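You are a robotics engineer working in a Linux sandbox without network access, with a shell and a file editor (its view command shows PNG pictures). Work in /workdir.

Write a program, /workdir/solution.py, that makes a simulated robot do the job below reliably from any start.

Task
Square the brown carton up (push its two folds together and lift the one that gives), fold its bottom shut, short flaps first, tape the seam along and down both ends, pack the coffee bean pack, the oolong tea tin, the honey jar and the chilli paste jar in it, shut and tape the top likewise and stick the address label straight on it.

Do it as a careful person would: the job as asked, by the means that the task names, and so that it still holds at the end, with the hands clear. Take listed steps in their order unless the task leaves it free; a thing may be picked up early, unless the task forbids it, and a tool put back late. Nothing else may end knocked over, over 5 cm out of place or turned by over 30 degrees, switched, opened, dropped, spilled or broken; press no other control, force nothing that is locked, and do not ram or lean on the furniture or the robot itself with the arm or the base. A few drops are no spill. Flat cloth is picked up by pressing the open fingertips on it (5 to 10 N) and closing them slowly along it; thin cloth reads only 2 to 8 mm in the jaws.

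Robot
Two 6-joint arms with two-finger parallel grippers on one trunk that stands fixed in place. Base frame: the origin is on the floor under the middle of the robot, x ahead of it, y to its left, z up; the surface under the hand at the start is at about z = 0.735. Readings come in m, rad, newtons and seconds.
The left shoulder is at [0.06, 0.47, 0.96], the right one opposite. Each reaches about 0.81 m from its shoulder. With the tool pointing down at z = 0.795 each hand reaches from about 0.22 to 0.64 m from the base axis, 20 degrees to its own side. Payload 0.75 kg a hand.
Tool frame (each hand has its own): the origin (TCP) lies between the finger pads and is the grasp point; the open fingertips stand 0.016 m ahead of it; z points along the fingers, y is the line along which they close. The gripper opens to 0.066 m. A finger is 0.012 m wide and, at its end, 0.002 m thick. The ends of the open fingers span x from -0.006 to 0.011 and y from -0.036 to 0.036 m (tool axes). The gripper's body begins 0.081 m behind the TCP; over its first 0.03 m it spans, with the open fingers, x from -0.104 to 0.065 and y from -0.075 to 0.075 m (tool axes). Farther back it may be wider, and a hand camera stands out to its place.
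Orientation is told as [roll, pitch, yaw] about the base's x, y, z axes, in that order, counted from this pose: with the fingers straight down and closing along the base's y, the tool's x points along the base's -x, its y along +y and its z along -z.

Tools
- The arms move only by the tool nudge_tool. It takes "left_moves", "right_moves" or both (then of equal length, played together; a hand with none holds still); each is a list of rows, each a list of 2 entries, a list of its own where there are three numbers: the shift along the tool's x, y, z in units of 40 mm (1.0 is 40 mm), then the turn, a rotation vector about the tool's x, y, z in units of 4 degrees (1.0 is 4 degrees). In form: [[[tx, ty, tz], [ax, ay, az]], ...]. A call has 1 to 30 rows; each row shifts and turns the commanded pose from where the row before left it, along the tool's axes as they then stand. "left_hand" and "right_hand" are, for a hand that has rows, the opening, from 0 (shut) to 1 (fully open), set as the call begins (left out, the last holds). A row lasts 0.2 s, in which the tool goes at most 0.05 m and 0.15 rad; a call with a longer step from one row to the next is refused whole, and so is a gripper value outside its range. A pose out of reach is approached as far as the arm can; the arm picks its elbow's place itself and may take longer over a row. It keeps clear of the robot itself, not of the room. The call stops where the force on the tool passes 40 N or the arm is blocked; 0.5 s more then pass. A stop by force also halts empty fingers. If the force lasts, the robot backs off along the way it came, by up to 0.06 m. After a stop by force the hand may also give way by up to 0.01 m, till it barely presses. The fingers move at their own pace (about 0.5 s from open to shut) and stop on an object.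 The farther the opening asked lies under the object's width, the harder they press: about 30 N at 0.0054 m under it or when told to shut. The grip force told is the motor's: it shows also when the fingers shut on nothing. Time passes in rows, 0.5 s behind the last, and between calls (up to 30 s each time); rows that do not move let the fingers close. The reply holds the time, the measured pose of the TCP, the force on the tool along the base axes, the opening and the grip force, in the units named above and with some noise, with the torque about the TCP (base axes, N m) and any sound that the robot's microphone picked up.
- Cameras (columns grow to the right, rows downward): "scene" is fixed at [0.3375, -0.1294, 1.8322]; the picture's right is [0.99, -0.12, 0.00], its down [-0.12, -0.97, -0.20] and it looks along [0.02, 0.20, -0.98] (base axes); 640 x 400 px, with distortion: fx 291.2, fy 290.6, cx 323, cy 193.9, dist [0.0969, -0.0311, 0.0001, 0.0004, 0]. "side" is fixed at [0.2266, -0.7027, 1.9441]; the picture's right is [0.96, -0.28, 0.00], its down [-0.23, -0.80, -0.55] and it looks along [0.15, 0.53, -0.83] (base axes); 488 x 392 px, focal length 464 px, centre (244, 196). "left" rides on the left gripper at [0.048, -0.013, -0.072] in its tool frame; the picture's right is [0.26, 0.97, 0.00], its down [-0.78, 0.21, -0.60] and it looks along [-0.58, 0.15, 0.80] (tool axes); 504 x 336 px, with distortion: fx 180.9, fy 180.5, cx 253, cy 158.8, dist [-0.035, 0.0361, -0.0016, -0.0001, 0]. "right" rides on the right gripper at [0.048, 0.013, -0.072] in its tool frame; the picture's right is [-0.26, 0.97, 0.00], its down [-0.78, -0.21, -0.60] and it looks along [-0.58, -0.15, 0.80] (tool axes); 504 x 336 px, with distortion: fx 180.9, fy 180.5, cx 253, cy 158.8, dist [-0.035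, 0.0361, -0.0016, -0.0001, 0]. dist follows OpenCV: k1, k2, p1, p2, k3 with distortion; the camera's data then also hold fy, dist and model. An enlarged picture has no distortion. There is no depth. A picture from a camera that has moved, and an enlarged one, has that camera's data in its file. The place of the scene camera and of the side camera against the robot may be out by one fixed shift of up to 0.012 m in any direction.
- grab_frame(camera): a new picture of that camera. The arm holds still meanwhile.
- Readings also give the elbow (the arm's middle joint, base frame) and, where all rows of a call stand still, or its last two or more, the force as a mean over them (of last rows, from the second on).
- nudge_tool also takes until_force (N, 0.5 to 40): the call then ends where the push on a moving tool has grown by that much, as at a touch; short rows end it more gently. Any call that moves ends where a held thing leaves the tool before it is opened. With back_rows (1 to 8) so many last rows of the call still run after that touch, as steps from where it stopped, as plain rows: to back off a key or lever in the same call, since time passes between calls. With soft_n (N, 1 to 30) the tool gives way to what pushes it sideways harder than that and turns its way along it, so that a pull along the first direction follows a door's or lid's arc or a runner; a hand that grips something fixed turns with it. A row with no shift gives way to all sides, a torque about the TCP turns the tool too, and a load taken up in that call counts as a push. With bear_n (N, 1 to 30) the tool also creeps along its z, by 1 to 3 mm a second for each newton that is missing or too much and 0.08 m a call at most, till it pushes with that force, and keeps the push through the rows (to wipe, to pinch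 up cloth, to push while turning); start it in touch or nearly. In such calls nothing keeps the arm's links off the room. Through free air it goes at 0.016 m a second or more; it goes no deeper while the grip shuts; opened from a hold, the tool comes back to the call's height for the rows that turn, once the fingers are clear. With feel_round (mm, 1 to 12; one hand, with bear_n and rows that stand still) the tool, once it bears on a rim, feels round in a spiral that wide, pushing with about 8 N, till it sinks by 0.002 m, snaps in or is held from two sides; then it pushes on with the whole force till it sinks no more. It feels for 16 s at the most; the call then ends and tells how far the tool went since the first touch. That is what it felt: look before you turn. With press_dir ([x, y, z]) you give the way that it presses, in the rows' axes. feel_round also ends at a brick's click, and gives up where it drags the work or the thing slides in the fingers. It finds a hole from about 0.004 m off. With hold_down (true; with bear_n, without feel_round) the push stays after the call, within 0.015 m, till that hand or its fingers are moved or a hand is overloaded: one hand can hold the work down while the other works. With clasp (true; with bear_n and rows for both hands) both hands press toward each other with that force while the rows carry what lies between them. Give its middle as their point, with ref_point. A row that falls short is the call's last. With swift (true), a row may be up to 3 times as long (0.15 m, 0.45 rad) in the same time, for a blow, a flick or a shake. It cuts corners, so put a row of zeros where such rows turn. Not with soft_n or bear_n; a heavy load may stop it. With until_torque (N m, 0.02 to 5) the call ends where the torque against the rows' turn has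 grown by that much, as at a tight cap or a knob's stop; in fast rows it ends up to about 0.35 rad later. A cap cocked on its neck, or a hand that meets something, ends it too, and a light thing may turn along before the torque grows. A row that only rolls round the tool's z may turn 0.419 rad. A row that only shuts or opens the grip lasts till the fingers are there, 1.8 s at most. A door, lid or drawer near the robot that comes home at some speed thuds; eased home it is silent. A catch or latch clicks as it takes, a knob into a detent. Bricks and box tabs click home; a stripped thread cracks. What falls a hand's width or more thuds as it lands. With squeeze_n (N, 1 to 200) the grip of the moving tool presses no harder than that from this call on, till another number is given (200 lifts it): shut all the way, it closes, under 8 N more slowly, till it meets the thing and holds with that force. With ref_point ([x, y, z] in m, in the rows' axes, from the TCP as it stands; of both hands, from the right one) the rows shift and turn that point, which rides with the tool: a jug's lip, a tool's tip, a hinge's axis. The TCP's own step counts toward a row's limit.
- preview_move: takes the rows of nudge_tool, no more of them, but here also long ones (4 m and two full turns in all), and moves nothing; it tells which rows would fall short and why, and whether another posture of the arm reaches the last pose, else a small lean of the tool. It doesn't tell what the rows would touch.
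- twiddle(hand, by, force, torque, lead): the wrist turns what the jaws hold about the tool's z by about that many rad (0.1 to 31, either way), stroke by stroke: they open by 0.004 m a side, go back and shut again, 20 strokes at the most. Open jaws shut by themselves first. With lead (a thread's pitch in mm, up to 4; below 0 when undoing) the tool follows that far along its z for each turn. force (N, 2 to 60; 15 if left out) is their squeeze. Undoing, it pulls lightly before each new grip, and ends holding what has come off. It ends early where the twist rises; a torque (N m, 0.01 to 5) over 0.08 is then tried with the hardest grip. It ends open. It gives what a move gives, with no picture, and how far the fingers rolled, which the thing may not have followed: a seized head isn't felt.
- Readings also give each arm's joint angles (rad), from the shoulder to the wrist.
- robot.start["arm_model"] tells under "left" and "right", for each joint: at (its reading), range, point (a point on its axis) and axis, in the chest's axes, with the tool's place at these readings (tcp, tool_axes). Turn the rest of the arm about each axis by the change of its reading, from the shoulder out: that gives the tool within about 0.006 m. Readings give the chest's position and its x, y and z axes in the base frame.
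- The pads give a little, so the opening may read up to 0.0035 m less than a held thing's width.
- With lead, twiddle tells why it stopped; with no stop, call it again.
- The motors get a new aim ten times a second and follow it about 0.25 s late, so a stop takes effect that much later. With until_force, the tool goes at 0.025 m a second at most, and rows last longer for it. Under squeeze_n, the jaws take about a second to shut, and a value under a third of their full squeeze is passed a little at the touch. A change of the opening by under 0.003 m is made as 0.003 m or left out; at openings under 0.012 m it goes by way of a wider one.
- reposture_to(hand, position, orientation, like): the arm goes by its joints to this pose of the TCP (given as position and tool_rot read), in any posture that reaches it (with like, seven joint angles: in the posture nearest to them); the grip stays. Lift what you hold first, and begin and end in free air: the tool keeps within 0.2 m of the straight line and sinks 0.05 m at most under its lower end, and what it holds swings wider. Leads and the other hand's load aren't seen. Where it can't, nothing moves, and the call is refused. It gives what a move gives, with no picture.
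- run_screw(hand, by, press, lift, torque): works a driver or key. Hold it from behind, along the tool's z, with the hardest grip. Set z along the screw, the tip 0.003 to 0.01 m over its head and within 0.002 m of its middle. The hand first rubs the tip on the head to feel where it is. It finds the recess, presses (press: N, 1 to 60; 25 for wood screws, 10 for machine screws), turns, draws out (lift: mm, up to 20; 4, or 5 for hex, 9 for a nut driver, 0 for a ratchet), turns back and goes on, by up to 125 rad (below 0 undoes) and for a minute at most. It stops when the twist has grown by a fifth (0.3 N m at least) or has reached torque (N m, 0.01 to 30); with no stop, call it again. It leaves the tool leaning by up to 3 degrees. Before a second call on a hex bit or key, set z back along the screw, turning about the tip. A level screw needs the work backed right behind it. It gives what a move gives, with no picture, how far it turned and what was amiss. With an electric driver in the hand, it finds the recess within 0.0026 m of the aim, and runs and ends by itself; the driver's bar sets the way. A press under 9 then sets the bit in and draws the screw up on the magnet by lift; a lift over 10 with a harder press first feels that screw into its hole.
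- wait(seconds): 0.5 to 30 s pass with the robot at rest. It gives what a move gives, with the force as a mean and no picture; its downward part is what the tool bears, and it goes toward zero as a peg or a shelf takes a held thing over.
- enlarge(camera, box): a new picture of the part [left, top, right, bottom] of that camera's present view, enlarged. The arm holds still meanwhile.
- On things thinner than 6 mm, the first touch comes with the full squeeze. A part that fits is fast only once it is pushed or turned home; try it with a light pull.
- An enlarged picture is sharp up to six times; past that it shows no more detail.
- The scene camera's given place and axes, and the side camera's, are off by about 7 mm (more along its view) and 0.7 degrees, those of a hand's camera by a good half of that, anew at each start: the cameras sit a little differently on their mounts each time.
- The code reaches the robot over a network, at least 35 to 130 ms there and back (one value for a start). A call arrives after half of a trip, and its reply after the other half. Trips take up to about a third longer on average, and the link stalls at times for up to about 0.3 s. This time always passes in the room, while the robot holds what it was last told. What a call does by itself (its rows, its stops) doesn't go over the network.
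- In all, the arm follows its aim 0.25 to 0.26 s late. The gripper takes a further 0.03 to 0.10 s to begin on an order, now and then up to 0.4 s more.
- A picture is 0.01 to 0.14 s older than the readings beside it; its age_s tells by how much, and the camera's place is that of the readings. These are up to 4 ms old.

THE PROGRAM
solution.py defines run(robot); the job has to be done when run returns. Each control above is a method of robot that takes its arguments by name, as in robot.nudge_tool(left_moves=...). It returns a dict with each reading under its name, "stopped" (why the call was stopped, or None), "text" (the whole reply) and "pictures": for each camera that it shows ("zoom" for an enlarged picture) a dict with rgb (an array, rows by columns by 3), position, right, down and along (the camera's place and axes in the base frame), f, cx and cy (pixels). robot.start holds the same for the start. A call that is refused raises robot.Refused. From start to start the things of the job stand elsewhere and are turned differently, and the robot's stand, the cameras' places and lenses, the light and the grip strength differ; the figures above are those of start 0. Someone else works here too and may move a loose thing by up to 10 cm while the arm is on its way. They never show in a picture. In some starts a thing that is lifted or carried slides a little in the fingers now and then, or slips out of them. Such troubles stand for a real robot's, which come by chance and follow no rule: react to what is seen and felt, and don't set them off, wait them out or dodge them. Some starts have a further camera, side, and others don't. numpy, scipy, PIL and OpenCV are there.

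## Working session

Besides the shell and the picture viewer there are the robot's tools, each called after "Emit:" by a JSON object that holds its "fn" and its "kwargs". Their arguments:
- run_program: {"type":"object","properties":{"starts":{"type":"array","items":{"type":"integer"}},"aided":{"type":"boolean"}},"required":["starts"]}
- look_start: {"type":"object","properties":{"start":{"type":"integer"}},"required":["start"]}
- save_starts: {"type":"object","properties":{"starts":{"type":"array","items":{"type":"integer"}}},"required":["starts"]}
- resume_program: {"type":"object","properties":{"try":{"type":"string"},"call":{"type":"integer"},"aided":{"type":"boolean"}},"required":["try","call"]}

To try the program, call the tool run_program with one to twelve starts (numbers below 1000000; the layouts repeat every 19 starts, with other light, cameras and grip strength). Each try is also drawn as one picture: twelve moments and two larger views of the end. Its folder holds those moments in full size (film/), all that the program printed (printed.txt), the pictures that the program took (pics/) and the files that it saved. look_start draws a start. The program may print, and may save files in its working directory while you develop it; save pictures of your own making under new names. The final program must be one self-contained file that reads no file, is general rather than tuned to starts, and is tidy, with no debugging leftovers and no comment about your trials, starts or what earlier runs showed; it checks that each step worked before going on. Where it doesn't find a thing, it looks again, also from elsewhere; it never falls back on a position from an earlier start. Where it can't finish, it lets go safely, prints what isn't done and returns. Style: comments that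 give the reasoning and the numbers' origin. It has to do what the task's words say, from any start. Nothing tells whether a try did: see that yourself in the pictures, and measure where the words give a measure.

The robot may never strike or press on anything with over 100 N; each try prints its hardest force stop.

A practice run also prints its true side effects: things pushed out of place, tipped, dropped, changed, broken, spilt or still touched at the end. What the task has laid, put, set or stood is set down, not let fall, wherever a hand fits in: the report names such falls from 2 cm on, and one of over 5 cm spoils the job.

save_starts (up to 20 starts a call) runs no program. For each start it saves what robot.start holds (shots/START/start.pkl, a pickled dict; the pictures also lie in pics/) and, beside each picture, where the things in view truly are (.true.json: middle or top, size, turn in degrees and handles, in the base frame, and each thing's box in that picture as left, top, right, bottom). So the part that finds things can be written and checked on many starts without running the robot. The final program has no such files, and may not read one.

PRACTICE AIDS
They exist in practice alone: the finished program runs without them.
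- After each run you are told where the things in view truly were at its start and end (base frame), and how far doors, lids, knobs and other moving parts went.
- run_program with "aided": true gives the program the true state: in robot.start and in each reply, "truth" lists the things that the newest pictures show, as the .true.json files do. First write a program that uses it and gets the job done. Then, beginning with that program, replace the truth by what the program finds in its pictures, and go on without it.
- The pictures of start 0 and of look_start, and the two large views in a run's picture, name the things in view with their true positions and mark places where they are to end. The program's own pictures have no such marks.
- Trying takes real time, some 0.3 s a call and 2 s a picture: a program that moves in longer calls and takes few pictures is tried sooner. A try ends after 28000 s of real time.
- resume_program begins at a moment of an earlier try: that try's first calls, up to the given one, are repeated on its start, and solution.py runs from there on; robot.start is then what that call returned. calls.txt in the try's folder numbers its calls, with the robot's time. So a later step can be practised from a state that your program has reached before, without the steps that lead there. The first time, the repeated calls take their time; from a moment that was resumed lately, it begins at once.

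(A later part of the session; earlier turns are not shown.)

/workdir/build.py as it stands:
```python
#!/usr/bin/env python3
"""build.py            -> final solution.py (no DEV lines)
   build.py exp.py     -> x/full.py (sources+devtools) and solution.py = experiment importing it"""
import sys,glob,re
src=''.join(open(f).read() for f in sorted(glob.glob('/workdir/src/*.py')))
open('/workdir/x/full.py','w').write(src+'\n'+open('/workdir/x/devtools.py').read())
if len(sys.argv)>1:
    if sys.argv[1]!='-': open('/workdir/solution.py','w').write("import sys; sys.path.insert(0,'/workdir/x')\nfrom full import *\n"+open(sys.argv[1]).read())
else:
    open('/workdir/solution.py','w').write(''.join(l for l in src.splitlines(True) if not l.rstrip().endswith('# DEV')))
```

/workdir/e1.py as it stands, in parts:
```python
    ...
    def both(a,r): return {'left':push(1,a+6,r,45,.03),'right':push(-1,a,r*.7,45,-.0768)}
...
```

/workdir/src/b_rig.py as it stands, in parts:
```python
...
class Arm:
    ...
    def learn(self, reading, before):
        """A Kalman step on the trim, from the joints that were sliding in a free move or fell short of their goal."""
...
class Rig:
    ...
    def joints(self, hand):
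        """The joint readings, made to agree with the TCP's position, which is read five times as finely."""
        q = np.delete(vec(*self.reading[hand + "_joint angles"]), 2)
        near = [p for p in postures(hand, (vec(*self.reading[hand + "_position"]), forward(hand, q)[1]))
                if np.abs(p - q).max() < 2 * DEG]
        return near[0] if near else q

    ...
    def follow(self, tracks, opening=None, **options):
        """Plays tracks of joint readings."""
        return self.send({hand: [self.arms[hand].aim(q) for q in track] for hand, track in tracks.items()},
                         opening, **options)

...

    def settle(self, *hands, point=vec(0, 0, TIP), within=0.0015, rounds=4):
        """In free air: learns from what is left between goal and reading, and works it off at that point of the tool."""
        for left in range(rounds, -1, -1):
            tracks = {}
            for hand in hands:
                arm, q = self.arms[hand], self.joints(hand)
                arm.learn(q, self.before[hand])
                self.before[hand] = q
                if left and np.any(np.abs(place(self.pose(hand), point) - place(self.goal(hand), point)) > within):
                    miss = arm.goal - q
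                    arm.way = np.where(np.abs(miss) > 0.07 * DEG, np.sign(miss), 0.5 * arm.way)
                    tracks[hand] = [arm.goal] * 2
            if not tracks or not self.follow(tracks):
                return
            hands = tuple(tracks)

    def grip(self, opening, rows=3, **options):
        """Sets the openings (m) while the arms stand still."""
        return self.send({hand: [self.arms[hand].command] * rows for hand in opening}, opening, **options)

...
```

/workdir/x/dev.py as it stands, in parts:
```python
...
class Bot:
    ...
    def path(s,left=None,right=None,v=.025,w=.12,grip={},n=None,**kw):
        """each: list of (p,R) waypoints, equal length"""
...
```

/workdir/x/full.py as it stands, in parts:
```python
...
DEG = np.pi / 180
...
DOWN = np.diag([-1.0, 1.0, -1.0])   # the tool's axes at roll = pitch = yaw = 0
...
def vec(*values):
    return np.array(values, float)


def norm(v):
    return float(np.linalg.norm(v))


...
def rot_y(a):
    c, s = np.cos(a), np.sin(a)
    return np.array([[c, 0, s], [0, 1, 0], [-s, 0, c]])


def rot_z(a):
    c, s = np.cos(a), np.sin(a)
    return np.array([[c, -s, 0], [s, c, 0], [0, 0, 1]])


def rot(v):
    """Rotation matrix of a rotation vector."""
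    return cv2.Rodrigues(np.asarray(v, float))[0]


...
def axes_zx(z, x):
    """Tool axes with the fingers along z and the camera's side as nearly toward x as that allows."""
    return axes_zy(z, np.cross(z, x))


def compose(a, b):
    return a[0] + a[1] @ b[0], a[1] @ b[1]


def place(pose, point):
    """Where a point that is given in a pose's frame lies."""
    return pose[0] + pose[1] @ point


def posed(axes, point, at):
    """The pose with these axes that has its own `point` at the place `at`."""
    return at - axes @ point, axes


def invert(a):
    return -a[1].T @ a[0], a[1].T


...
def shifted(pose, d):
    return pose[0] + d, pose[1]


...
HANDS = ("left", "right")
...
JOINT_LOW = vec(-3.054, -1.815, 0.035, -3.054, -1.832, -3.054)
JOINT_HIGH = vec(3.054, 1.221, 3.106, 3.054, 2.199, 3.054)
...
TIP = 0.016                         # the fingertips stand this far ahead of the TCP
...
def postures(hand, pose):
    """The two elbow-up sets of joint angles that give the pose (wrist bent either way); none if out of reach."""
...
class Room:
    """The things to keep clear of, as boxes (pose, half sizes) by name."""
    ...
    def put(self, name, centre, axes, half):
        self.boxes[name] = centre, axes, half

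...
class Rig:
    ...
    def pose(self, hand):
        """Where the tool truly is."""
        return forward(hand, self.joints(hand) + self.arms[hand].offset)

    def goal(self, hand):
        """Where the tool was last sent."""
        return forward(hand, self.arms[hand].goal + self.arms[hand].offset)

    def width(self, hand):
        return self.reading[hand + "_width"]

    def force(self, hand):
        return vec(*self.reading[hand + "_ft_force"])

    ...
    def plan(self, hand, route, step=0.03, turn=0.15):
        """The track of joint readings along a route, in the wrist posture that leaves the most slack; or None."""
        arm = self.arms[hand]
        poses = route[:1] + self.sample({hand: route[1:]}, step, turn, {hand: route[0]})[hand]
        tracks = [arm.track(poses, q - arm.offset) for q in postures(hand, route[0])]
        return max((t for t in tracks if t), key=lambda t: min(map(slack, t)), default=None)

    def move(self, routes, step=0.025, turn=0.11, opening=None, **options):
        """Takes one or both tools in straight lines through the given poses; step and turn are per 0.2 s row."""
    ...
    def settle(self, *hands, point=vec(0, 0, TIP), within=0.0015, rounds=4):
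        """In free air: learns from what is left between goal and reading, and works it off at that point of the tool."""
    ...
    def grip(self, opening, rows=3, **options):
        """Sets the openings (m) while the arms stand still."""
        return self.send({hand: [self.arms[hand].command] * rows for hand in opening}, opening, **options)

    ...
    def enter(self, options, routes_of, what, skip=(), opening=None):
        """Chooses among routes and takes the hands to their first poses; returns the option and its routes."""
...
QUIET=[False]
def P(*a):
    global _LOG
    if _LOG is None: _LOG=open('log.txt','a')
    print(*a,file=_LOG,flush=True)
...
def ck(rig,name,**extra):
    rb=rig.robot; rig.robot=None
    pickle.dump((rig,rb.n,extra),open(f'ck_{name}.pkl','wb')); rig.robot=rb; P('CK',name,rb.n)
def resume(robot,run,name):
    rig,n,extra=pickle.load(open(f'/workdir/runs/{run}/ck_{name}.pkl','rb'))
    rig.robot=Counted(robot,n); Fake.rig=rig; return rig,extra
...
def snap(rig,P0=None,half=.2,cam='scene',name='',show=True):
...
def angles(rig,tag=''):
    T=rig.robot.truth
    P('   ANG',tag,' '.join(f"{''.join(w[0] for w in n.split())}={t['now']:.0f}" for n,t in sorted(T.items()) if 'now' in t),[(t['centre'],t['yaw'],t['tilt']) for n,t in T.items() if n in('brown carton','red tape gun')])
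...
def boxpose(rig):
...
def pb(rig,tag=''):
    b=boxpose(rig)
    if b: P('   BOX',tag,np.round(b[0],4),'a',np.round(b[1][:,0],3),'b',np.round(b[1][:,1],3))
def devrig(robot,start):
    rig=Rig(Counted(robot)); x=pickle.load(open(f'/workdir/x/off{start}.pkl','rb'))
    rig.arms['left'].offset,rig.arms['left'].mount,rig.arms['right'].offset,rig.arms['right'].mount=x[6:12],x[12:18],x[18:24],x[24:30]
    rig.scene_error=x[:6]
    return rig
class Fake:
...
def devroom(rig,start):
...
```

Emit:
{"fn": "resume_program", "kwargs": {"try": "038_start7", "call": 84, "aided": true}}

```text
start 7: the program ran to its end; ended at 180 s after 45 calls; force stops 0; side effects: none; picture: runs/052_start7/film.png
truly, at the start (base frame, m): brown carton middle [0.361, 0.13, 0.737], turned -91.0 degrees; coffee bean pack middle [0.369, 0.528, 0.779], turned -28.0 degrees; brown carton inside top [0.316, 0.131, 0.813], turned -91.0 degrees; oolong tea tin middle [0.449, 0.486, 0.776], turned -28.0 degrees; honey jar middle [0.327, 0.449, 0.771], turned -28.0 degrees; chilli paste jar middle [0.406, 0.406, 0.765], turned -28.0 degrees; address label middle [0.394, -0.356, 0.81], turned -90.0 degrees; label feeder middle [0.42, -0.356, 0.772], turned -90.0 degrees; red tape gun middle [0.419, -0.195, 0.764], turned 4.0 degrees; flat produce tray middle [0.388, 0.467, 0.742], turned -28.0 degrees; brown carton left bottom flap middle [0.276, 0.166, 0.743], turned to 0.0 degrees (shut 90.0, open 0.0); brown carton left wall middle [0.361, 0.165, 0.743], turned to 2.0 degrees (shut 90.0, open 0.0); brown carton front bottom flap middle [0.272, 0.131, 0.737], turned to 0.0 degrees (shut 90.0, open 0.0)
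truly, at the end (base frame, m): brown carton middle [0.407, 0.051, 0.861], turned -82.0 degrees; coffee bean pack middle [0.369, 0.528, 0.779], turned -28.0 degrees; brown carton inside top [0.483, 0.062, 0.906], turned -82.0 degrees; oolong tea tin middle [0.449, 0.486, 0.776], turned -28.0 degrees; honey jar middle [0.327, 0.449, 0.771], turned -28.0 degrees; chilli paste jar middle [0.406, 0.406, 0.765], turned -28.0 degrees; address label middle [0.394, -0.356, 0.81], turned -90.0 degrees; brown carton left bottom flap middle [0.471, 0.132, 0.909], turned to 88.3 degrees (shut 90.0, open 0.0); brown carton back bottom flap middle [0.56, 0.067, 0.95], turned to -0.8 degrees (shut 90.0, open 0.0); brown carton front bottom flap middle [0.426, 0.054, 0.945], turned to 30.2 degrees (shut 90.0, open 0.0); brown carton right bottom flap middle [0.495, -0.014, 0.915], turned to 80.3 degrees (shut 90.0, open 0.0); brown carton left wall middle [0.467, 0.169, 0.861], turned to 87.4 degrees (shut 90.0, open 0.0); brown carton right wall middle [0.499, -0.052, 0.861], turned to 87.4 degrees (shut 90.0, open 0.0); brown carton back wall middle [0.56, 0.067, 0.861], turned to 92.6 degrees (shut 90.0, open 0.0); brown carton left top flap middle [0.467, 0.169, 0.777], turned to -0.0 degrees (shut 90.0, open 0.0); brown carton right top flap middle [0.499, -0.052, 0.777], turned to 0.2 degrees (shut 90.0, open 0.0)
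truly, parts that move: brown carton left bottom flap turns from 90 (shut) to 0 (open) degrees: 0 at the start, 0 to 94.2 on the way, 88.3 at the end; brown carton left wall turns from 90 (shut) to 0 (open) degrees: 2 at the start, 2 to 87.9 on the way, 87.4 at the end; brown carton front bottom flap turns from 90 (shut) to 0 (open) degrees: 0 at the start, -1.6 to 61.5 on the way, 30.2 at the end; brown carton right bottom flap turns from 90 (shut) to 0 (open) degrees: 52.1 at the start, 52.1 to 86.5 on the way, 80.3 at the end; brown carton right wall turns from 90 (shut) to 0 (open) degrees: 87.4 at the start, 87.2 to 87.9 on the way, 87.4 at the end; brown carton back bottom flap turns from 90 (shut) to 0 (open) degrees: 0.4 at the start, -0.8 to 0.4 on the way, -0.8 at the end; brown carton back wall turns from 90 (shut) to 0 (open) degrees: 92.6 at the start, 92.1 to 92.8 on the way, 92.6 at the end; brown carton right top flap turns from 90 (shut) to 0 (open) degrees: 0.2 at the start, 0.2 to 0.2 on the way, 0.2 at the end
```

```bash
cd /workdir && ./L 2 480
```

```text
/workdir/runs/052_start7
   CHOICE fold 1.0 0
   ANG 85 bbf=-1 bw=93 fbf=-2 lbf=91 ltf=0 lw=87 rbf=85 rtf=0 rw=87 [([0.374, 0.0448, 0.861], -89.4, 90)]
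       [ 4.  -1.   0.7] [1.1 1.  5.3] [array([-1., -1.,  0.]), array([-1.,  1.,  0.])] [0.0, 0.0252] 0.4
   ANG pinched bbf=-1 bw=92 fbf=-1 lbf=91 ltf=0 lw=88 rbf=77 rtf=0 rw=88 [([0.372, 0.0448, 0.861], -90.4, 90)]
       [ 2.7 -1.9  1.7] [-1.5 -0.4  6.1] [array([-1., -0.,  0.]), array([-1.,  0., -0.])] [0.0, 0.0022] 28.3
   ANG 40 bbf=-1 bw=93 fbf=34 lbf=90 ltf=0 lw=87 rbf=86 rtf=0 rw=87 [([0.374, 0.0448, 0.861], -90.4, 90)]
       [ 3.  -0.9  0.8] [-3.9 -0.8  2.9] [array([-1., -0.,  1.]), array([ 1.,  0., -0.])] [0.0, 0.003] 27.9
CK forty 98
   ANG left pinch bbf=-1 bw=93 fbf=36 ftf=1 lbf=88 lw=87 rbf=86 rtf=0 rw=87 [([0.374, 0.0448, 0.862], -89.4, 90)]
       [-3.1  2.2  0.4] [-3.6 -2.4  4.1] [array([-1., -1., -1.]), array([ 2.,  0., -0.])] [0.0022, 0.003] 28.0
   ANG right open bbf=-1 bw=93 fbf=34 ftf=-2 lbf=88 lw=87 rbf=86 rtf=0 rw=87 [([0.379, 0.0459, 0.861], -89.4, 90)]
       [-1.6  4.   0.7] [-3.6 -5.1  8.2] [array([ 1., -0., -0.]), array([1., 1., 5.])] [0.0026, 0.0185] 0.0
   ANG right 20 bbf=-1 bw=93 fbf=34 ftf=-1 lbf=88 lw=87 rbf=82 rtf=0 rw=87 [([0.3781, 0.0409, 0.862], -87.4, 90)]
       [-2.1  1.3  2.9] [ 1.3  2.2 -1.4] [array([-1., -4.,  0.]), array([-1.,  2., -2.])] [0.0026, 0.02] 0.1
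   ANG right out bbf=-1 bw=93 fbf=34 lbf=88 ltf=0 lw=87 rbf=82 rtf=0 rw=87 [([0.3781, 0.0409, 0.862], -87.4, 90)]
       [-2.6  0.7  2.8] [ 3.6  2.2 -1.5] [array([-1., -4.,  0.]), array([ 0., -1., -5.])] [0.0026, 0.02] 0.1
   ANG left 65 bbf=-1 bw=93 fbf=60 lbf=89 ltf=0 lw=87 rbf=86 rtf=0 rw=87 [([0.379, 0.0439, 0.865], -88.4, 91)]
       [-4.5  0.8  4.2] [ 3.7  2.1 -0.9] [array([ 2., -1.,  4.]), array([-0., -2., -5.])] [0.0026, 0.02] 0.1
   ANG right on bbf=-1 bw=93 fbf=62 lbf=89 ltf=0 lw=87 rbf=86 rtf=0 rw=87 [([0.379, 0.0439, 0.865], -88.4, 91)]
       [-1.   0.1  2.6] [0.8 1.  1.9] [array([ 3., -0.,  4.]), array([-1., -0., -0.])] [0.0026, 0.0] 21.6
   ANG left out bbf=-1 bw=93 fbf=42 lbf=88 ltf=-0 lw=87 rbf=83 rtf=0 rw=87 [([0.3998, 0.0631, 0.861], -94.4, 90)]
       [ 0.2 -0.9 -1.3] [ 0.3 -0.9  4. ] [array([ 2., -1.,  1.]), array([-2.,  1., -1.])] [0.0155, 0.0] 22.5
   ANG near shut bbf=-1 fbf=34 ftf=-1 lbf=88 ltf=-0 lw=87 rbf=81 rtf=0 rw=87 [([0.4229, 0.0553, 0.861], -86.4, 90)]
       [ 0.3  0.  -1.4] [-0.5  0.4  2.9] [array([1., 0., 1.]), array([-1.,  1.,  3.])] [0.0155, 0.0] 21.7
   ANG far shut bbf=-1 bw=93 fbf=30 ftf=-1 lbf=88 ltf=-0 lw=87 rbf=80 rw=87 [([0.4179, 0.0543, 0.861], -81.4, 90)]
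       [1.6 0.1 2.1] [-1.4  0.7  4. ] [array([ 0., -1.,  0.]), array([-1.,  0.,  0.])] [0.0, 0.0] 22.3
   ANG free bbf=-1 bw=93 fbf=30 lbf=88 ltf=-0 lw=87 rbf=80 rtf=0 rw=87 [([0.4169, 0.0533, 0.861], -81.4, 90)]
       [ 5.1 -2.  -0.2] [ 2.9  3.4 -0.2] [array([ 2., -2., -0.]), array([ 1.,  0., -1.])] [0.0, 0.0] 21.7
   BOX  [0.493  0.0618 0.8612] a [ 0.144 -0.99   0.   ] b [-0.001 -0.    -1.   ]
CK free 129
```

```bash
cd /workdir && cp e1.py x/e_long4.py
cat > /tmp/c.py <<'E'
import sys; sys.path.insert(0,'/workdir/x')
from full import *
rig=devrig(Fake(7),7); rig.room=Room()
ROL=vec(.1055,-.0612,0)
def grasp(phi): return vec(-.08,-.026,.008),rot_y(-phi*DEG)@DOWN
print(grasp(58)[1][:,2])
def gp(at,t,lean,g):
    u=-Z*np.cos(lean*DEG)-t*np.sin(lean*DEG); w=np.cross(Z,t)
    return compose(posed(np.c_[u,np.cross(w,u),w],ROL,at),g)
def route(c,hd,g):
    t=rot_z(hd*DEG)@X
    return [gp(c+t*a+Z*b,t,l,g) for a,b,l in((-.14,-.05,0),(-.125,-.05,0),(-.125,.012,0),(0,.012,10),(.11,.012,35),(.125,0,55),(.125,-.05,55),(.14,-.05,55))]
for z in(.9155,.84):
  for phi in(0,20,38):
    print('z',z,'phi',phi)
    for hd in(120,135,150,165,180):
        row=[]
        for y in(.05,0,-.05,-.1):
            row.append(''.join((lambda tr:'.' if tr is None else str(min(9,int(min(map(slack,tr))*20))))(rig.plan('right',route(vec(x,y,z),hd,grasp(phi)))) for x in(.33,.36,.39,.42,.45,.48,.51)))
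        print('  ',hd,*row)
E
python3 /tmp/c.py
```

```text
[ 0.848   0.     -0.5299]
z 0.9155 phi 0
   120 ....... ....... 31..... .......
   135 ....... ....... ....... .......
   150 ....... ....... ....... .......
   165 ....... ....... .....13 .....25
   180 .12.... .240... .255... .3773..
z 0.9155 phi 20
   120 ....... ....... ....... 1......
   135 ....... ....... ....... .......
   150 ....... ....... ....... .......
   165 ....... ....... ....... .......
   180 ....... ....... ....... .......
z 0.9155 phi 38
   120 ....... ....... ....... .......
   135 ....... ....... ....... .......
   150 ....... ....... ....... .......
   165 ....... ....... ....... .......
   180 ....... ....... ....... .......
z 0.84 phi 0
   120 ....... ....... 2...... .......
   135 ....... ....... ....... .......
   150 ....... ....... ....... .......
   165 ....... ....... .....11 .....23
   180 .11.... .141... .243... .2652..
z 0.84 phi 20
   120 ....... ....... ....... .......
   135 ....... ....... ....... .......
   150 ....... ....... ....... .......
   165 ....... ....... ....... .......
   180 ....... ....... ....... .......
z 0.84 phi 38
   120 ....... ....... ....... .......
   135 ....... ....... ....... .......
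   150 ....... ....... ....... .......
   165 ....... ....... ....... .......
   180 ....... ....... ....... .......
```

```bash
cd /workdir && cat > /tmp/c.py <<'E'
import sys; sys.path.insert(0,'/workdir/x')
from full import *
ROL=vec(.1055,-.0612,0)
def grasp(phi,flip=0): return vec(-.08,-.026,.008),rot_y(-phi*DEG)@DOWN@rot_z(np.pi*flip)
def gp(at,t,lean,g):
    u=-Z*np.cos(lean*DEG)-t*np.sin(lean*DEG); w=np.cross(Z,t)
    return compose(posed(np.c_[u,np.cross(w,u),w],ROL,at),g)
def reach(p):
    q=postures('right',p)
    return bool(q) and max(min((k-JOINT_LOW)[[0,1,2,4]].min(),(JOINT_HIGH-k)[[0,1,2,4]].min(),k[2]-.36) for k in q)>.08
ST=[(-.125,-.05,range(-70,6,15)),(-.125,.012,range(-40,6,15)),(0,.012,range(-40,96,15)),(.11,.012,range(-40,96,15)),(.125,0,range(50,96,15)),(.125,-.05,range(50,126,15)),(.125,-.05,(35,))]
for z in(.9155,.84):
  for phi in(0,38,58,90):
    print('z',z,'phi',phi)
    for hd in range(-180,180,15):
        t=rot_z(hd*DEG)@X; row=[]
        for y in(.1,.05,0,-.05):
            row.append(''.join('#' if all(any(reach(gp(vec(x,y,z)+t*a+Z*b,t,l,grasp(phi))) for l in ls) for a,b,ls in ST) else '.' for x in(.30,.33,.36,.39,.42,.45,.48,.51)))
        if '#' in ''.join(row): print('  %4d'%hd,*row)
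E
python3 /tmp/c.py
```

```text
z 0.9155 phi 0
  -180 ###..... ####.... #####... ######..
  -165 ........ #....... ###..... ###.....
  -150 ........ ........ ........ #.......
   120 ........ ........ #######. ########
   135 ........ ######## ######## ########
   150 ######## ######## ######## ########
   165 ######.. #######. #######. ########
z 0.9155 phi 38
  -180 ........ #....... ###..... ####....
  -165 ........ ........ ........ ##......
   135 ........ ........ ........ ########
   150 ........ ######.. #######. ########
   165 ##...... ####.... #####... ######..
z 0.9155 phi 58
  -180 ........ ........ ........ ##......
   150 ........ ........ ...#.... #####...
   165 ........ #....... ##...... ###.....
z 0.9155 phi 90
z 0.84 phi 0
  -180 ###..... #####... #####... ######..
  -165 ........ ##...... ###..... ####....
  -150 ........ ........ #....... ##......
   120 ........ ........ #####... ########
   135 ........ ######## ######## ########
   150 ######## ######## ######## ########
   165 ######.. #######. ######## ########
z 0.84 phi 38
  -180 #....... ###..... ####.... #####...
  -165 ........ ........ ##...... ###.....
  -150 ........ ........ ........ #.......
   135 ........ ........ ........ ########
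   150 ........ #######. ######## ########
   165 ####.... #####... ######.. #######.
z 0.84 phi 58
  -180 ........ ........ ##...... ###.....
  -165 ........ ........ ........ ##......
   150 ........ ........ ######.. #######.
   165 #....... ###..... ####.... #####...
z 0.84 phi 90
   165 ........ ........ ........ #.......
```

```bash
cd /workdir
cat >> x/devtools.py <<'E'
ROL=vec(.1055,-.0612,0)
def gunpose(rig,grasp,hand='right'):
    "grasp (tool in gun frame) refitted from the truth"
    g=rig.robot.truth.get('red tape gun')
    if not g or os.environ.get('DRY'): return grasp
    tool=rig.pose(hand)
    def mk(x): return grasp[0]+vec(x[0],0,x[1]),rot_y(x[2])@grasp[1]@rot(vec(x[3],0,x[4]))
    def res(x):
        G=compose(tool,invert(mk(x)))
        return np.r_[place(G,vec(-.036,-.0095,0))-g['centre'],place(G,vec(-.128,-.026,0))-g['handles'][0],x[:2]*.2,x[3:]*.01]
    f=least_squares(res,np.zeros(5)); out=mk(f.x); z=out[1][:,2]
    P('   GUN phi',round(np.arctan2(z[0],-z[2])/DEG,1),'at',out[0],'wobble',np.round(f.x[3:]/DEG,1),'res',np.round(f.fun[:6]*1000),'tilt',g['tilt'])
    return out
E
cat > e1.py <<'E'
import full
def run(robot):
    rig,ex=resume(robot,'052_start7','forty'); QUIET[0]=True; tr=devroom(rig,7)
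    E=vec(.450,.046,.861); L=E+Z*.051; W=.066; T=vec(0,0,TIP)
    rig.room.put('carton',E,np.eye(3),vec(.08,.115,.127))
    def A(s,el): return axes_zx(-s*Y*np.cos(el*DEG)-Z*np.sin(el*DEG),Z)
    def turn(p,a,sx=-1):
        H=L+X*sx*.075; R=rot_y(-sx*a*DEG); return H+R@(p[0]-H),R@p[1]
    def back(p,d): return shifted(p,-p[1][:,2]*d)
    def show(t): angles(rig,t); P('      ',rig.force('left'),rig.force('right'),[np.round((rig.pose(h)[0]-rig.goal(h)[0])*1000) for h in HANDS],[rig.width(h) for h in HANDS])
    hp=posed(A(1,12),T,L+vec(-.0768,.088,.057)); fp=posed(A(-1,12),T,L+vec(.0768,-.088,.057))
    rig.move({'left':[shifted(rig.goal('left'),Z*.04+Y*.05),back(turn(hp,35),.05)]},step=.015,opening={'left':.03}); rig.settle('left')
    rig.move({'left':turn(hp,35)},step=.012); rig.settle('left'); rig.grip({'left':0}); show('left pinch')
    q=turn(rig.goal('right'),-8); rig.move({'right':[q,q,q]},opening={'right':.02}); show('right open')
    rig.move({'right':[back(q,.05),shifted(back(q,.05),-Y*.03)]},step=.012); show('right out')
    rig.enter([0],lambda o:{'right':[back(fp,.05),fp,turn(fp,40,1),turn(fp,82,1)]},'far',skip=('carton',),opening=.03); rig.settle('right')
    rig.move({'right':fp},step=.012); rig.settle('right'); rig.grip({'right':0}); show('right pinch')
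    def both(*w): return {'left':[turn(hp,a) for a,b in w],'right':[turn(fp,b,1) for a,b in w]}
    rig.move(both((42,12),(49,24),(56,36),(63,48),(70,60),(76,72),(82,82)),step=.008,turn=.1); show(82)
    rig.move(both((70,70),(58,58),(45,45)),step=.008,turn=.1); show(45)
    rig.grip({'right':.02}); rig.move({'right':back(rig.goal('right'),.07)},step=.012); show('right off')
    C=vec(.40,.05,.861); p=rig.goal('left')
    def carried(k): R=rot_z(k*60*DEG); return E+(C-E)*k+R@(p[0]-E),R@p[1]
    rig.move({'right':shifted(rig.goal('right'),-Y*.06+Z*.03)})
    rig.move({'left':[carried(k) for k in np.linspace(.1,1,10)]},step=.012,turn=.08); show('turned')
    rig.grip({'left':.02}); rig.move({'left':back(rig.goal('left'),.05)},step=.012); snap(rig,C,.25); pb(rig)
    B=boxpose(rig) if not os.environ.get('DRY') else (C,rot_z(-30*DEG)); t=-B[1][:,0]; top=B[0]+Z*.0545
    H=posed(axes_zx(-t*np.cos(50*DEG)-Z*np.sin(50*DEG),Z),T,top+t*.07)
    rig.room.put('carton',B[0],B[1],vec(.115,.11,.08))
    rig.enter([0],lambda o:{'left':[shifted(H,Z*.075),H]},'hold',skip=('carton',),opening=W); rig.settle('left')
    rig.move({'left':shifted(H,-Z*.001)},step=.008); snap(rig,C,.2,'side'); show('held'); pb(rig); ck(rig,'shut',top=top,t=t)
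    g=tr['red tape gun']; Rg=rot_z(g['yaw']*DEG); G=(vec(*g['centre'])-Rg@vec(-.036,-.0095,0),Rg)
    grasp=(vec(-.076,-.026,.006),DOWN); K=compose(G,grasp)
    rig.enter([0],lambda o:{'right':[shifted(K,Z*.08),K]},'gun',skip=('red tape gun',),opening=.045); rig.settle('right')
    rig.move({'right':K},step=.012); rig.settle('right'); rig.grip({'right':0},rows=5); gunpose(rig,grasp)
    rig.move({'right':shifted(K,Z*.2)},step=.015); snap(rig,G[0]+Z*.15,.25,'side'); grasp=gunpose(rig,grasp)
    ck(rig,'gun',top=top,t=t,grasp=grasp,G=G)
E
./build.py e1.py && ./dry 7; cat /tmp/dry/log.txt | grep CHOICE
```

```text
  File "/workdir/x/full.py", line 354, in move
    raise Trouble(f"the {hand} arm cannot reach along the way it needs")
full.Trouble: the left arm cannot reach along the way it needs
TRACK FAIL left 13 20 [0.3207 0.1033 0.9559] z [ 0.5453 -0.8253 -0.147 ] q [0.931  0.1538 2.4767 3.0873 0.9427 0.8413] from [0.8617 0.1563 2.4723 2.9359 0.9499 0.9157]
   CHOICE far 1.0 0
```

```bash
cd /workdir && python3 - <<'E'
s=open('e1.py').read()
s=s.replace("""    rig.move({'left':[shifted(rig.goal('left'),Z*.04+Y*.05),back(turn(hp,35),.05)]},step=.015,opening={'left':.03}); rig.settle('left')
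""","""    C=vec(.40,.05,.861); p=turn(hp,45)
    def carried(k): R=rot_z(k*60*DEG); return E+(C-E)*k+R@(p[0]-E),R@p[1]
    rig.move({'left':shifted(rig.goal('left'),Z*.04+Y*.08)},step=.015,opening={'left':.03})
    rig.enter([0],lambda o:{'left':[back(turn(hp,35),.06),turn(hp,35),turn(hp,82),p]+[carried(k) for k in (.3,.6,1)]},'high',skip=('carton','right'),opening=.03); rig.settle('left')
""").replace("""    C=vec(.40,.05,.861); p=rig.goal('left')
    def carried(k): R=rot_z(k*60*DEG); return E+(C-E)*k+R@(p[0]-E),R@p[1]
""","")
open('e1.py','w').write(s)
E
./build.py e1.py && ./dry 7; cat /tmp/dry/log.txt | grep CHOICE
```

```text
dry ok, rows 158
   CHOICE high 0.37 0
   CHOICE far 1.0 0
   CHOICE hold 1.0 0
   CHOICE gun 1.0 0
```

Emit:
{"fn": "resume_program", "kwargs": {"try": "052_start7", "call": 98, "aided": true}}

```text
start 7: the program ran to its end; ended at 214 s after 45 calls; force stops 0; side effects: pc carton front bottom is still touched; pc gun is still touched; picture: runs/053_start7/film.png
truly, at the start (base frame, m): brown carton middle [0.361, 0.13, 0.737], turned -91.0 degrees; coffee bean pack middle [0.369, 0.528, 0.779], turned -28.0 degrees; brown carton inside top [0.316, 0.131, 0.813], turned -91.0 degrees; oolong tea tin middle [0.449, 0.486, 0.776], turned -28.0 degrees; honey jar middle [0.327, 0.449, 0.771], turned -28.0 degrees; chilli paste jar middle [0.406, 0.406, 0.765], turned -28.0 degrees; address label middle [0.394, -0.356, 0.81], turned -90.0 degrees; label feeder middle [0.42, -0.356, 0.772], turned -90.0 degrees; red tape gun middle [0.419, -0.195, 0.764], turned 4.0 degrees; flat produce tray middle [0.388, 0.467, 0.742], turned -28.0 degrees; brown carton left bottom flap middle [0.276, 0.166, 0.743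], turned to 0.0 degrees (shut 90.0, open 0.0); brown carton left wall middle [0.361, 0.165, 0.743], turned to 2.0 degrees (shut 90.0, open 0.0); brown carton front bottom flap middle [0.272, 0.131, 0.737], turned to 0.0 degrees (shut 90.0, open 0.0)
truly, at the end (base frame, m): brown carton middle [0.343, 0.006, 0.861], turned -46.0 degrees; coffee bean pack middle [0.369, 0.528, 0.779], turned -28.0 degrees; brown carton inside top [0.398, 0.059, 0.906], turned -46.0 degrees; oolong tea tin middle [0.449, 0.486, 0.776], turned -28.0 degrees; honey jar middle [0.327, 0.449, 0.771], turned -28.0 degrees; chilli paste jar middle [0.406, 0.406, 0.765], turned -28.0 degrees; address label middle [0.394, -0.356, 0.81], turned -90.0 degrees; brown carton left bottom flap middle [0.346, 0.113, 0.911], turned to 85.5 degrees (shut 90.0, open 0.0); red tape gun middle [0.409, -0.197, 0.922], turned 4.0 degrees; brown carton front bottom flap middle [0.361, 0.023, 0.941], turned to 41.3 degrees (shut 90.0, open 0.0); brown carton left wall middle [0.32, 0.14, 0.861], turned to 90.4 degrees (shut 90.0, open 0.0); brown carton back bottom flap middle [0.453, 0.114, 0.95], turned to -1.3 degrees (shut 90.0, open 0.0); brown carton right bottom flap middle [0.449, 0.006, 0.91], turned to 86.6 degrees (shut 90.0, open 0.0); brown carton back wall middle [0.452, 0.114, 0.861], turned to 89.6 degrees (shut 90.0, open 0.0); brown carton left top flap middle [0.32, 0.14, 0.777], turned to 0.0 degrees (shut 90.0, open 0.0); brown carton front top flap middle [0.342, 0.004, 0.773], turned to -2.5 degrees (shut 90.0, open 0.0)
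truly, parts that move: brown carton left bottom flap turns from 90 (shut) to 0 (open) degrees: 0 at the start, 0 to 94.2 on the way, 85.5 at the end; brown carton left wall turns from 90 (shut) to 0 (open) degrees: 2 at the start, 2 to 92.4 on the way, 90.4 at the end; brown carton front bottom flap turns from 90 (shut) to 0 (open) degrees: 0 at the start, -1.6 to 73.6 on the way, 41.3 at the end; brown carton right bottom flap turns from 90 (shut) to 0 (open) degrees: 52.1 at the start, 52.1 to 89.7 on the way, 86.6 at the end; brown carton right wall turns from 90 (shut) to 0 (open) degrees: 87.4 at the start, 87.2 to 92.4 on the way, 90.5 at the end; brown carton back bottom flap turns from 90 (shut) to 0 (open) degrees: 0.4 at the start, -1.3 to 6.2 on the way, -1.3 at the end; brown carton back wall turns from 90 (shut) to 0 (open) degrees: 92.6 at the start, 87.6 to 92.8 on the way, 89.6 at the end; brown carton right top flap turns from 90 (shut) to 0 (open) degrees: 0.2 at the start, 0.2 to 0.2 on the way, 0.2 at the end
```

```bash
cd /workdir && ./L 3 420
```

```text
/workdir/runs/053_start7
   CHOICE high 0.37 0
   ANG left pinch bbf=-1 bw=92 fbf=35 ftf=1 lbf=88 lw=88 rbf=86 rtf=0 rw=88 [([0.374, 0.0458, 0.862], -89.4, 90)]
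       [-3.1  2.2  0.7] [-1.9 -1.2  3.2] [array([ 1., -0., -1.]), array([ 2.,  0., -0.])] [0.0022, 0.003]
   ANG right open bbf=-1 bw=92 fbf=33 ftf=-1 lbf=88 lw=88 rbf=90 rtf=0 rw=88 [([0.378, 0.0459, 0.861], -88.4, 90)]
       [-2.3  2.   1.9] [3.7 3.  2.8] [array([ 2.,  1., -0.]), array([0., 1., 1.])] [0.0026, 0.0196]
   ANG right out bbf=-1 bw=92 fbf=33 lbf=88 ltf=0 lw=88 rbf=82 rtf=0 rw=88 [([0.3802, 0.0309, 0.872], -85.4, 90)]
       [-1.9  0.5  2. ] [ 3.7  2.3 -1.5] [array([-1., -3.,  0.]), array([ 1., -1., -5.])] [0.0026, 0.02]
   CHOICE far 1.0 0
   ANG right pinch bbf=0 bw=88 fbf=34 lbf=82 ltf=0 lw=92 rbf=88 rtf=0 rw=92 [([0.3822, 0.0329, 0.872], -85.4, 90)]
       [-2.3  0.5  3. ] [-3.1 -1.5  0.2] [array([ 0., -0., -0.]), array([-16.,  18.,  -1.])] [0.0026, 0.0]
   ANG 82 bbf=0 bw=88 fbf=74 lbf=88 ltf=0 lw=92 rbf=89 rtf=0 rw=92 [([0.371, 0.0488, 0.861], -93.4, 90)]
       [-6.8  3.2  6.7] [ 3.7 -3.3  4.6] [array([ 1., -0.,  6.]), array([-9., 11.,  4.])] [0.0033, 0.0]
   ANG 45 bbf=0 bw=88 fbf=44 lbf=85 ltf=0 lw=92 rbf=88 rtf=0 rw=92 [([0.368, 0.0507, 0.864], -94.4, 90)]
       [ 3.  -1.1  0.7] [ 0.4 -0.2 -2.6] [array([ 1., -0.,  2.]), array([-16.,  14.,  -4.])] [0.0026, 0.0]
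   ANG right off bbf=0 bw=88 fbf=44 lbf=85 ltf=0 lw=92 rbf=88 rtf=0 rw=92 [([0.368, 0.0507, 0.864], -94.4, 90)]
       [ 1.2 -1.4 -0.2] [ 3.3  1.7 -2.8] [array([ 1., -0.,  3.]), array([-14.,  15.,  -3.])] [0.0026, 0.02]
   ANG turned bbf=0 bw=88 fbf=43 ftf=1 lbf=85 ltf=0 lw=92 rbf=88 rw=92 [([0.3547, -0.0234, 0.865], -34.4, 91)]
       [0.7 1.7 2.1] [ 3.7  0.7 -2.1] [array([ 0., -2.,  2.]), array([-13.,  14.,  -2.])] [0.0026, 0.02]
   ANG s00_ bbf=0 bw=89 fbf=33 lbf=83 ltf=0 lw=91 rbf=87 rw=91 [([0.3457, -0.0165, 0.861], -37.4, 90), ([0.4316, -0.1956, 0.764], 1.6, 0)]
   BOX  [0.3908 0.0456 0.8612] a [ 0.8 -0.6  0. ] b [ 0.     0.001 -1.   ]
   CHOICE hold 1.0 0
   ANG s01_ bbf=-1 bw=90 fbf=43 ftf=-2 lbf=86 ltf=0 lw=90 rbf=87 rw=90 [([0.3524, 0.0066, 0.861], -45.4, 90)]
   ANG held bbf=-1 bw=90 fbf=43 ftf=-2 lbf=86 ltf=0 lw=90 rbf=87 rw=90 [([0.3524, 0.0066, 0.861], -45.4, 90)]
       [-0.7 -1.6  7.1] [ 2.1  1.3 -1.6] [array([ 1., -4.,  8.]), array([-14.,  13.,   0.])] [0.0659, 0.02]
   BOX  [0.4067 0.061  0.8613] a [ 0.706 -0.708  0.001] b [ 0.    -0.001 -1.   ]
CK shut 134
   CHOICE gun 1.0 0
   GUN phi -0.1 at [-0.0747 -0.026   0.005 ] wobble [-0.1 -0.8] res [-0. -0. -0.  0.  0. -0.] tilt 0
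   ANG s02_ bbf=-1 bw=90 fbf=41 ftf=-2 lbf=86 ltf=0 lw=90 rbf=87 [([0.3534, 0.0076, 0.861], -45.4, 90), ([0.4215, -0.1947, 0.922], 4.6, 45)]
   GUN phi 43.0 at [-0.0848 -0.026   0.0046] wobble [-3.5  3.7] res [-1.  1.  1.  0.  1. -1.] tilt 45
CK gun 143
```

View /workdir/v/m.png

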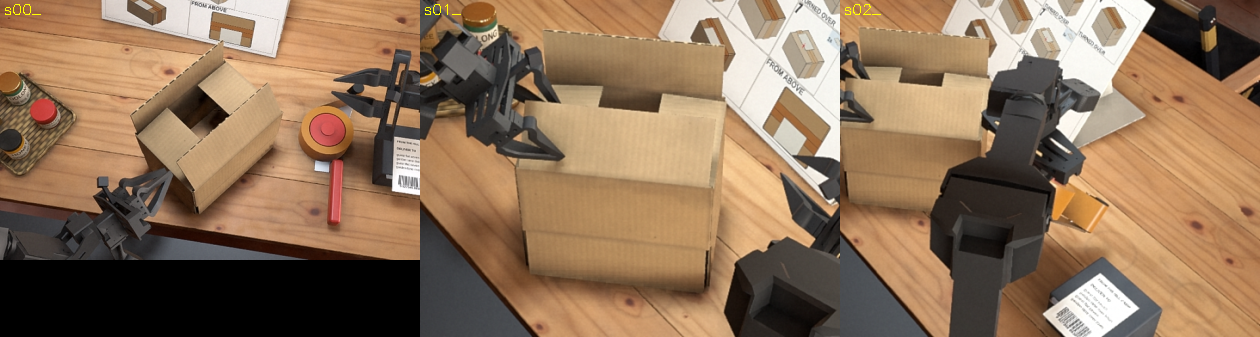

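```bash
cd /workdir && cp e1.py x/e_long5.py
cat > e1.py <<'E'
import full
def run(robot):
    rig,ex=resume(robot,'052_start7','forty'); QUIET[0]=True; tr=devroom(rig,7)
    E=vec(.450,.046,.861); L=E+Z*.051; W=.066; T=vec(0,0,TIP)
    rig.room.put('carton',E,np.eye(3),vec(.08,.115,.127))
    def A(s,el): return axes_zx(-s*Y*np.cos(el*DEG)-Z*np.sin(el*DEG),Z)
    def turn(p,a,sx=-1):
        H=L+X*sx*.075; R=rot_y(-sx*a*DEG); return H+R@(p[0]-H),R@p[1]
    def back(p,d): return shifted(p,-p[1][:,2]*d)
    def show(t): snap(rig,cam='right',show=False); snap(rig,L-Y*.08-X*.05,.09,'side',show=False); angles(rig,t); P('      ',rig.force('left'),rig.force('right'),[np.round((rig.pose(h)[0]-rig.goal(h)[0])*1000) for h in HANDS],[rig.width(h) for h in HANDS])
    hp=posed(A(1,12),T,L+vec(-.0768,.088,.057))
    rig.move({'left':[shifted(rig.goal('left'),Z*.04+Y*.05),back(turn(hp,35),.05)]},step=.015,opening={'left':.03}); rig.settle('left')
    rig.move({'left':turn(hp,35)},step=.012); rig.settle('left'); rig.grip({'left':0}); ck(rig,'two')
    q=turn(rig.goal('right'),-8); rig.move({'right':[q,q,q]},opening={'right':.02}); show('right open')
    for d in (.008,.016,.03): rig.move({'right':back(q,d)},step=.004); show(d)
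E
./build.py e1.py && ./dry 7
```

```text
dry ok, rows 33
```

Emit:
{"fn": "resume_program", "kwargs": {"try": "052_start7", "call": 98, "aided": true}}

```text
start 7: the program ran to its end; ended at 151 s after 17 calls; force stops 0; side effects: pc carton front bottom is still touched; picture: runs/054_start7/film.png
truly, at the start (base frame, m): brown carton middle [0.361, 0.13, 0.737], turned -91.0 degrees; coffee bean pack middle [0.369, 0.528, 0.779], turned -28.0 degrees; brown carton inside top [0.316, 0.131, 0.813], turned -91.0 degrees; oolong tea tin middle [0.449, 0.486, 0.776], turned -28.0 degrees; honey jar middle [0.327, 0.449, 0.771], turned -28.0 degrees; chilli paste jar middle [0.406, 0.406, 0.765], turned -28.0 degrees; address label middle [0.394, -0.356, 0.81], turned -90.0 degrees; label feeder middle [0.42, -0.356, 0.772], turned -90.0 degrees; red tape gun middle [0.419, -0.195, 0.764], turned 4.0 degrees; flat produce tray middle [0.388, 0.467, 0.742], turned -28.0 degrees; brown carton left bottom flap middle [0.276, 0.166, 0.743], turned to 0.0 degrees (shut 90.0, open 0.0); brown carton left wall middle [0.361, 0.165, 0.743], turned to 2.0 degrees (shut 90.0, open 0.0); brown carton front bottom flap middle [0.272, 0.131, 0.737], turned to 0.0 degrees (shut 90.0, open 0.0)
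truly, at the end (base frame, m): brown carton middle [0.369, 0.036, 0.864], turned -88.0 degrees; coffee bean pack middle [0.369, 0.528, 0.779], turned -28.0 degrees; brown carton inside top [0.445, 0.04, 0.909], turned -88.0 degrees; oolong tea tin middle [0.449, 0.486, 0.776], turned -28.0 degrees; honey jar middle [0.327, 0.449, 0.771], turned -28.0 degrees; chilli paste jar middle [0.406, 0.406, 0.765], turned -28.0 degrees; address label middle [0.394, -0.356, 0.81], turned -90.0 degrees; brown carton left bottom flap middle [0.442, 0.112, 0.911], turned to 87.2 degrees (shut 90.0, open 0.0); brown carton right bottom flap middle [0.449, -0.036, 0.918], turned to 82.5 degrees (shut 90.0, open 0.0); brown carton right wall middle [0.449, -0.075, 0.867], turned to 88.4 degrees (shut 90.0, open 0.0); brown carton front bottom flap middle [0.389, 0.039, 0.947], turned to 32.3 degrees (shut 90.0, open 0.0); brown carton left wall middle [0.441, 0.148, 0.861], turned to 88.4 degrees (shut 90.0, open 0.0); brown carton back bottom flap middle [0.523, 0.04, 0.953], turned to -0.8 degrees (shut 90.0, open 0.0); brown carton right top flap middle [0.449, -0.077, 0.782], turned to 0.2 degrees (shut 90.0, open 0.0); brown carton back wall middle [0.522, 0.037, 0.864], turned to 91.6 degrees (shut 90.0, open 0.0); brown carton front top flap middle [0.368, 0.034, 0.776], turned to -0.2 degrees (shut 90.0, open 0.0)
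truly, parts that move: brown carton left bottom flap turns from 90 (shut) to 0 (open) degrees: 0 at the start, 0 to 90.2 on the way, 87.2 at the end; brown carton left wall turns from 90 (shut) to 0 (open) degrees: 2 at the start, 2 to 88.4 on the way, 88.4 at the end; brown carton front bottom flap turns from 90 (shut) to 0 (open) degrees: 0 at the start, 0 to 35 on the way, 32.3 at the end; brown carton right bottom flap turns from 90 (shut) to 0 (open) degrees: 85.8 at the start, 82.5 to 88.9 on the way, 82.5 at the end; brown carton back bottom flap turns from 90 (shut) to 0 (open) degrees: -0.8 at the start, -0.8 to -0.8 on the way, -0.8 at the end; brown carton right wall turns from 90 (shut) to 0 (open) degrees: 87.4 at the start, 87.4 to 88.4 on the way, 88.4 at the end; brown carton back wall turns from 90 (shut) to 0 (open) degrees: 92.6 at the start, 91.6 to 92.6 on the way, 91.6 at the end; brown carton left top flap turns from 90 (shut) to 0 (open) degrees: 0 at the start, 0 to 0 on the way, 0 at the end
```

```bash
cd /workdir && ./L 4 400
```

```text
/workdir/runs/054_start7
CK two 103
   ANG right open bbf=-1 bw=92 fbf=33 ftf=-0 lbf=88 lw=88 rbf=89 rtf=0 rw=88 [([0.377, 0.0448, 0.861], -89.4, 90)]
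       [-1.2  1.4  0.8] [3.9 3.2 2.3] [array([ 1., -2., -0.]), array([-0.,  0.,  2.])] [0.0026, 0.02]
   ANG 0.008 bbf=-1 bw=92 fbf=32 ftf=-0 lbf=87 lw=88 rbf=84 rtf=0 rw=88 [([0.3761, 0.0418, 0.862], -88.4, 90)]
       [-0.6 -2.1  0.1] [1.8 5.5 0.9] [array([-1., -4.,  0.]), array([-4.,  4., -0.])] [0.0026, 0.0196]
   ANG 0.016 bbf=-1 bw=92 fbf=32 ftf=-0 lbf=87 lw=88 rbf=83 rtf=0 rw=88 [([0.3771, 0.0408, 0.862], -88.4, 90)]
       [-1.4 -3.7  0.7] [ 0.2  4.6 -1.9] [array([-1., -5.,  1.]), array([-5.,  4., -4.])] [0.0026, 0.02]
   ANG 0.03 bbf=-1 bw=92 fbf=32 ftf=-0 lbf=87 lw=88 rbf=82 rtf=0 rw=88 [([0.3791, 0.0379, 0.865], -87.4, 90)]
       [-1.7 -0.3  2.6] [ 0.7  0.5 -2.1] [array([-1., -5.,  1.]), array([-2.,  2., -5.])] [0.0026, 0.02]
```

View /workdir/v/m.png

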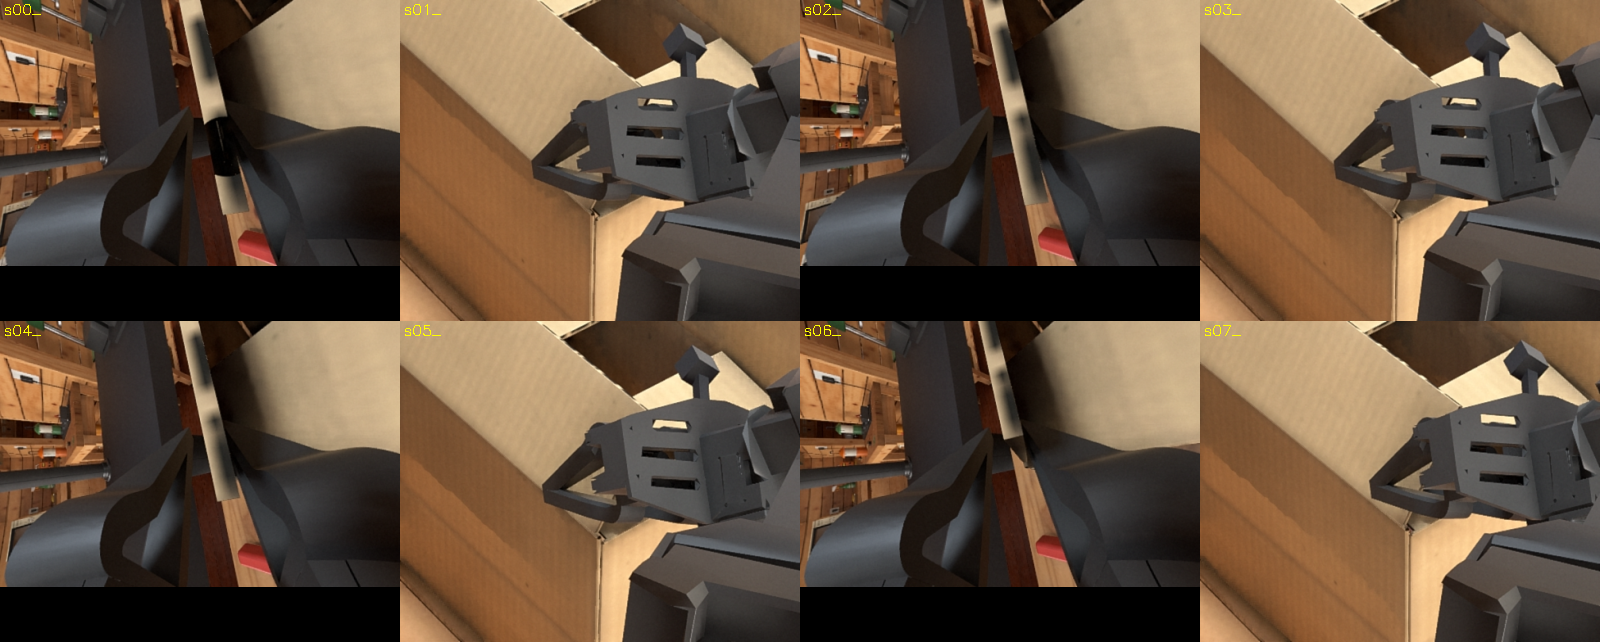

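```bash
cd /workdir
python3 - <<'E'
s=open('/workdir/src/b_rig.py').read()
a=s.index('    def settle('); b=s.index('    def grip(')
s=s[:a]+'''    def miss(self, hand, point=vec(0, 0, TIP)):
        """From where that point of the tool was sent to where it is."""
        return place(self.pose(hand), point) - place(self.goal(hand), point)

    def settle(self, *hands, point=vec(0, 0, TIP), within=0.0015, rounds=4):
        """In free air: learns from what is left between goal and reading, and works it off at that point of the tool.

        A hand that still misses by 4 mm leans on something. What it has learnt is then dropped, and False returned."""
        trims = {hand: self.arms[hand].trim.copy() for hand in hands}
        for left in range(rounds, -1, -1):
            tracks = {}
            for hand in hands:
                arm, q = self.arms[hand], self.joints(hand)
                arm.learn(q, self.before[hand])
                self.before[hand] = q
                if left and np.abs(self.miss(hand, point)).max() > within:
                    miss = arm.goal - q
                    arm.way = np.where(np.abs(miss) > 0.07 * DEG, np.sign(miss), 0.5 * arm.way)
                    tracks[hand] = [arm.goal] * 2
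            if not tracks or not self.follow(tracks):
                break
            hands = tuple(tracks)
        held = [hand for hand in trims if norm(self.miss(hand, point)) > 0.004]
        for hand in held:
            self.arms[hand].trim = trims[hand]
        return not held

'''+s[b:]
open('/workdir/src/b_rig.py','w').write(s)
s=open('/workdir/x/e_long5.py').read()
s=s.replace("""    q=turn(rig.goal('right'),-8); rig.move({'right':[q,q,q]},opening={'right':.02}); show('right open')
""","""    q=turn(rig.goal('right'),-8)
    for w in(.016,.032,.05): rig.move({'right':shifted(q,Z*w*.3)},opening={'right':w})
    show('right open'); q=rig.goal('right')
""").replace("rig.grip({'right':.02})","rig.grip({'right':.035})").replace("rig.grip({'left':.02})","rig.grip({'left':.035})").replace("k*60*DEG","k*66*DEG").replace("show('right pinch')","show('right pinch')\n    if rig.width('right')<.001: return")
open('/workdir/e1.py','w').write(s)
E
./build.py e1.py && ./dry 7; cat /tmp/dry/log.txt | grep CHOICE
```

```text
dry ok, rows 158
   CHOICE high 0.37 0
   CHOICE far 1.0 0
   CHOICE hold 1.0 0
   CHOICE gun 1.0 0
```

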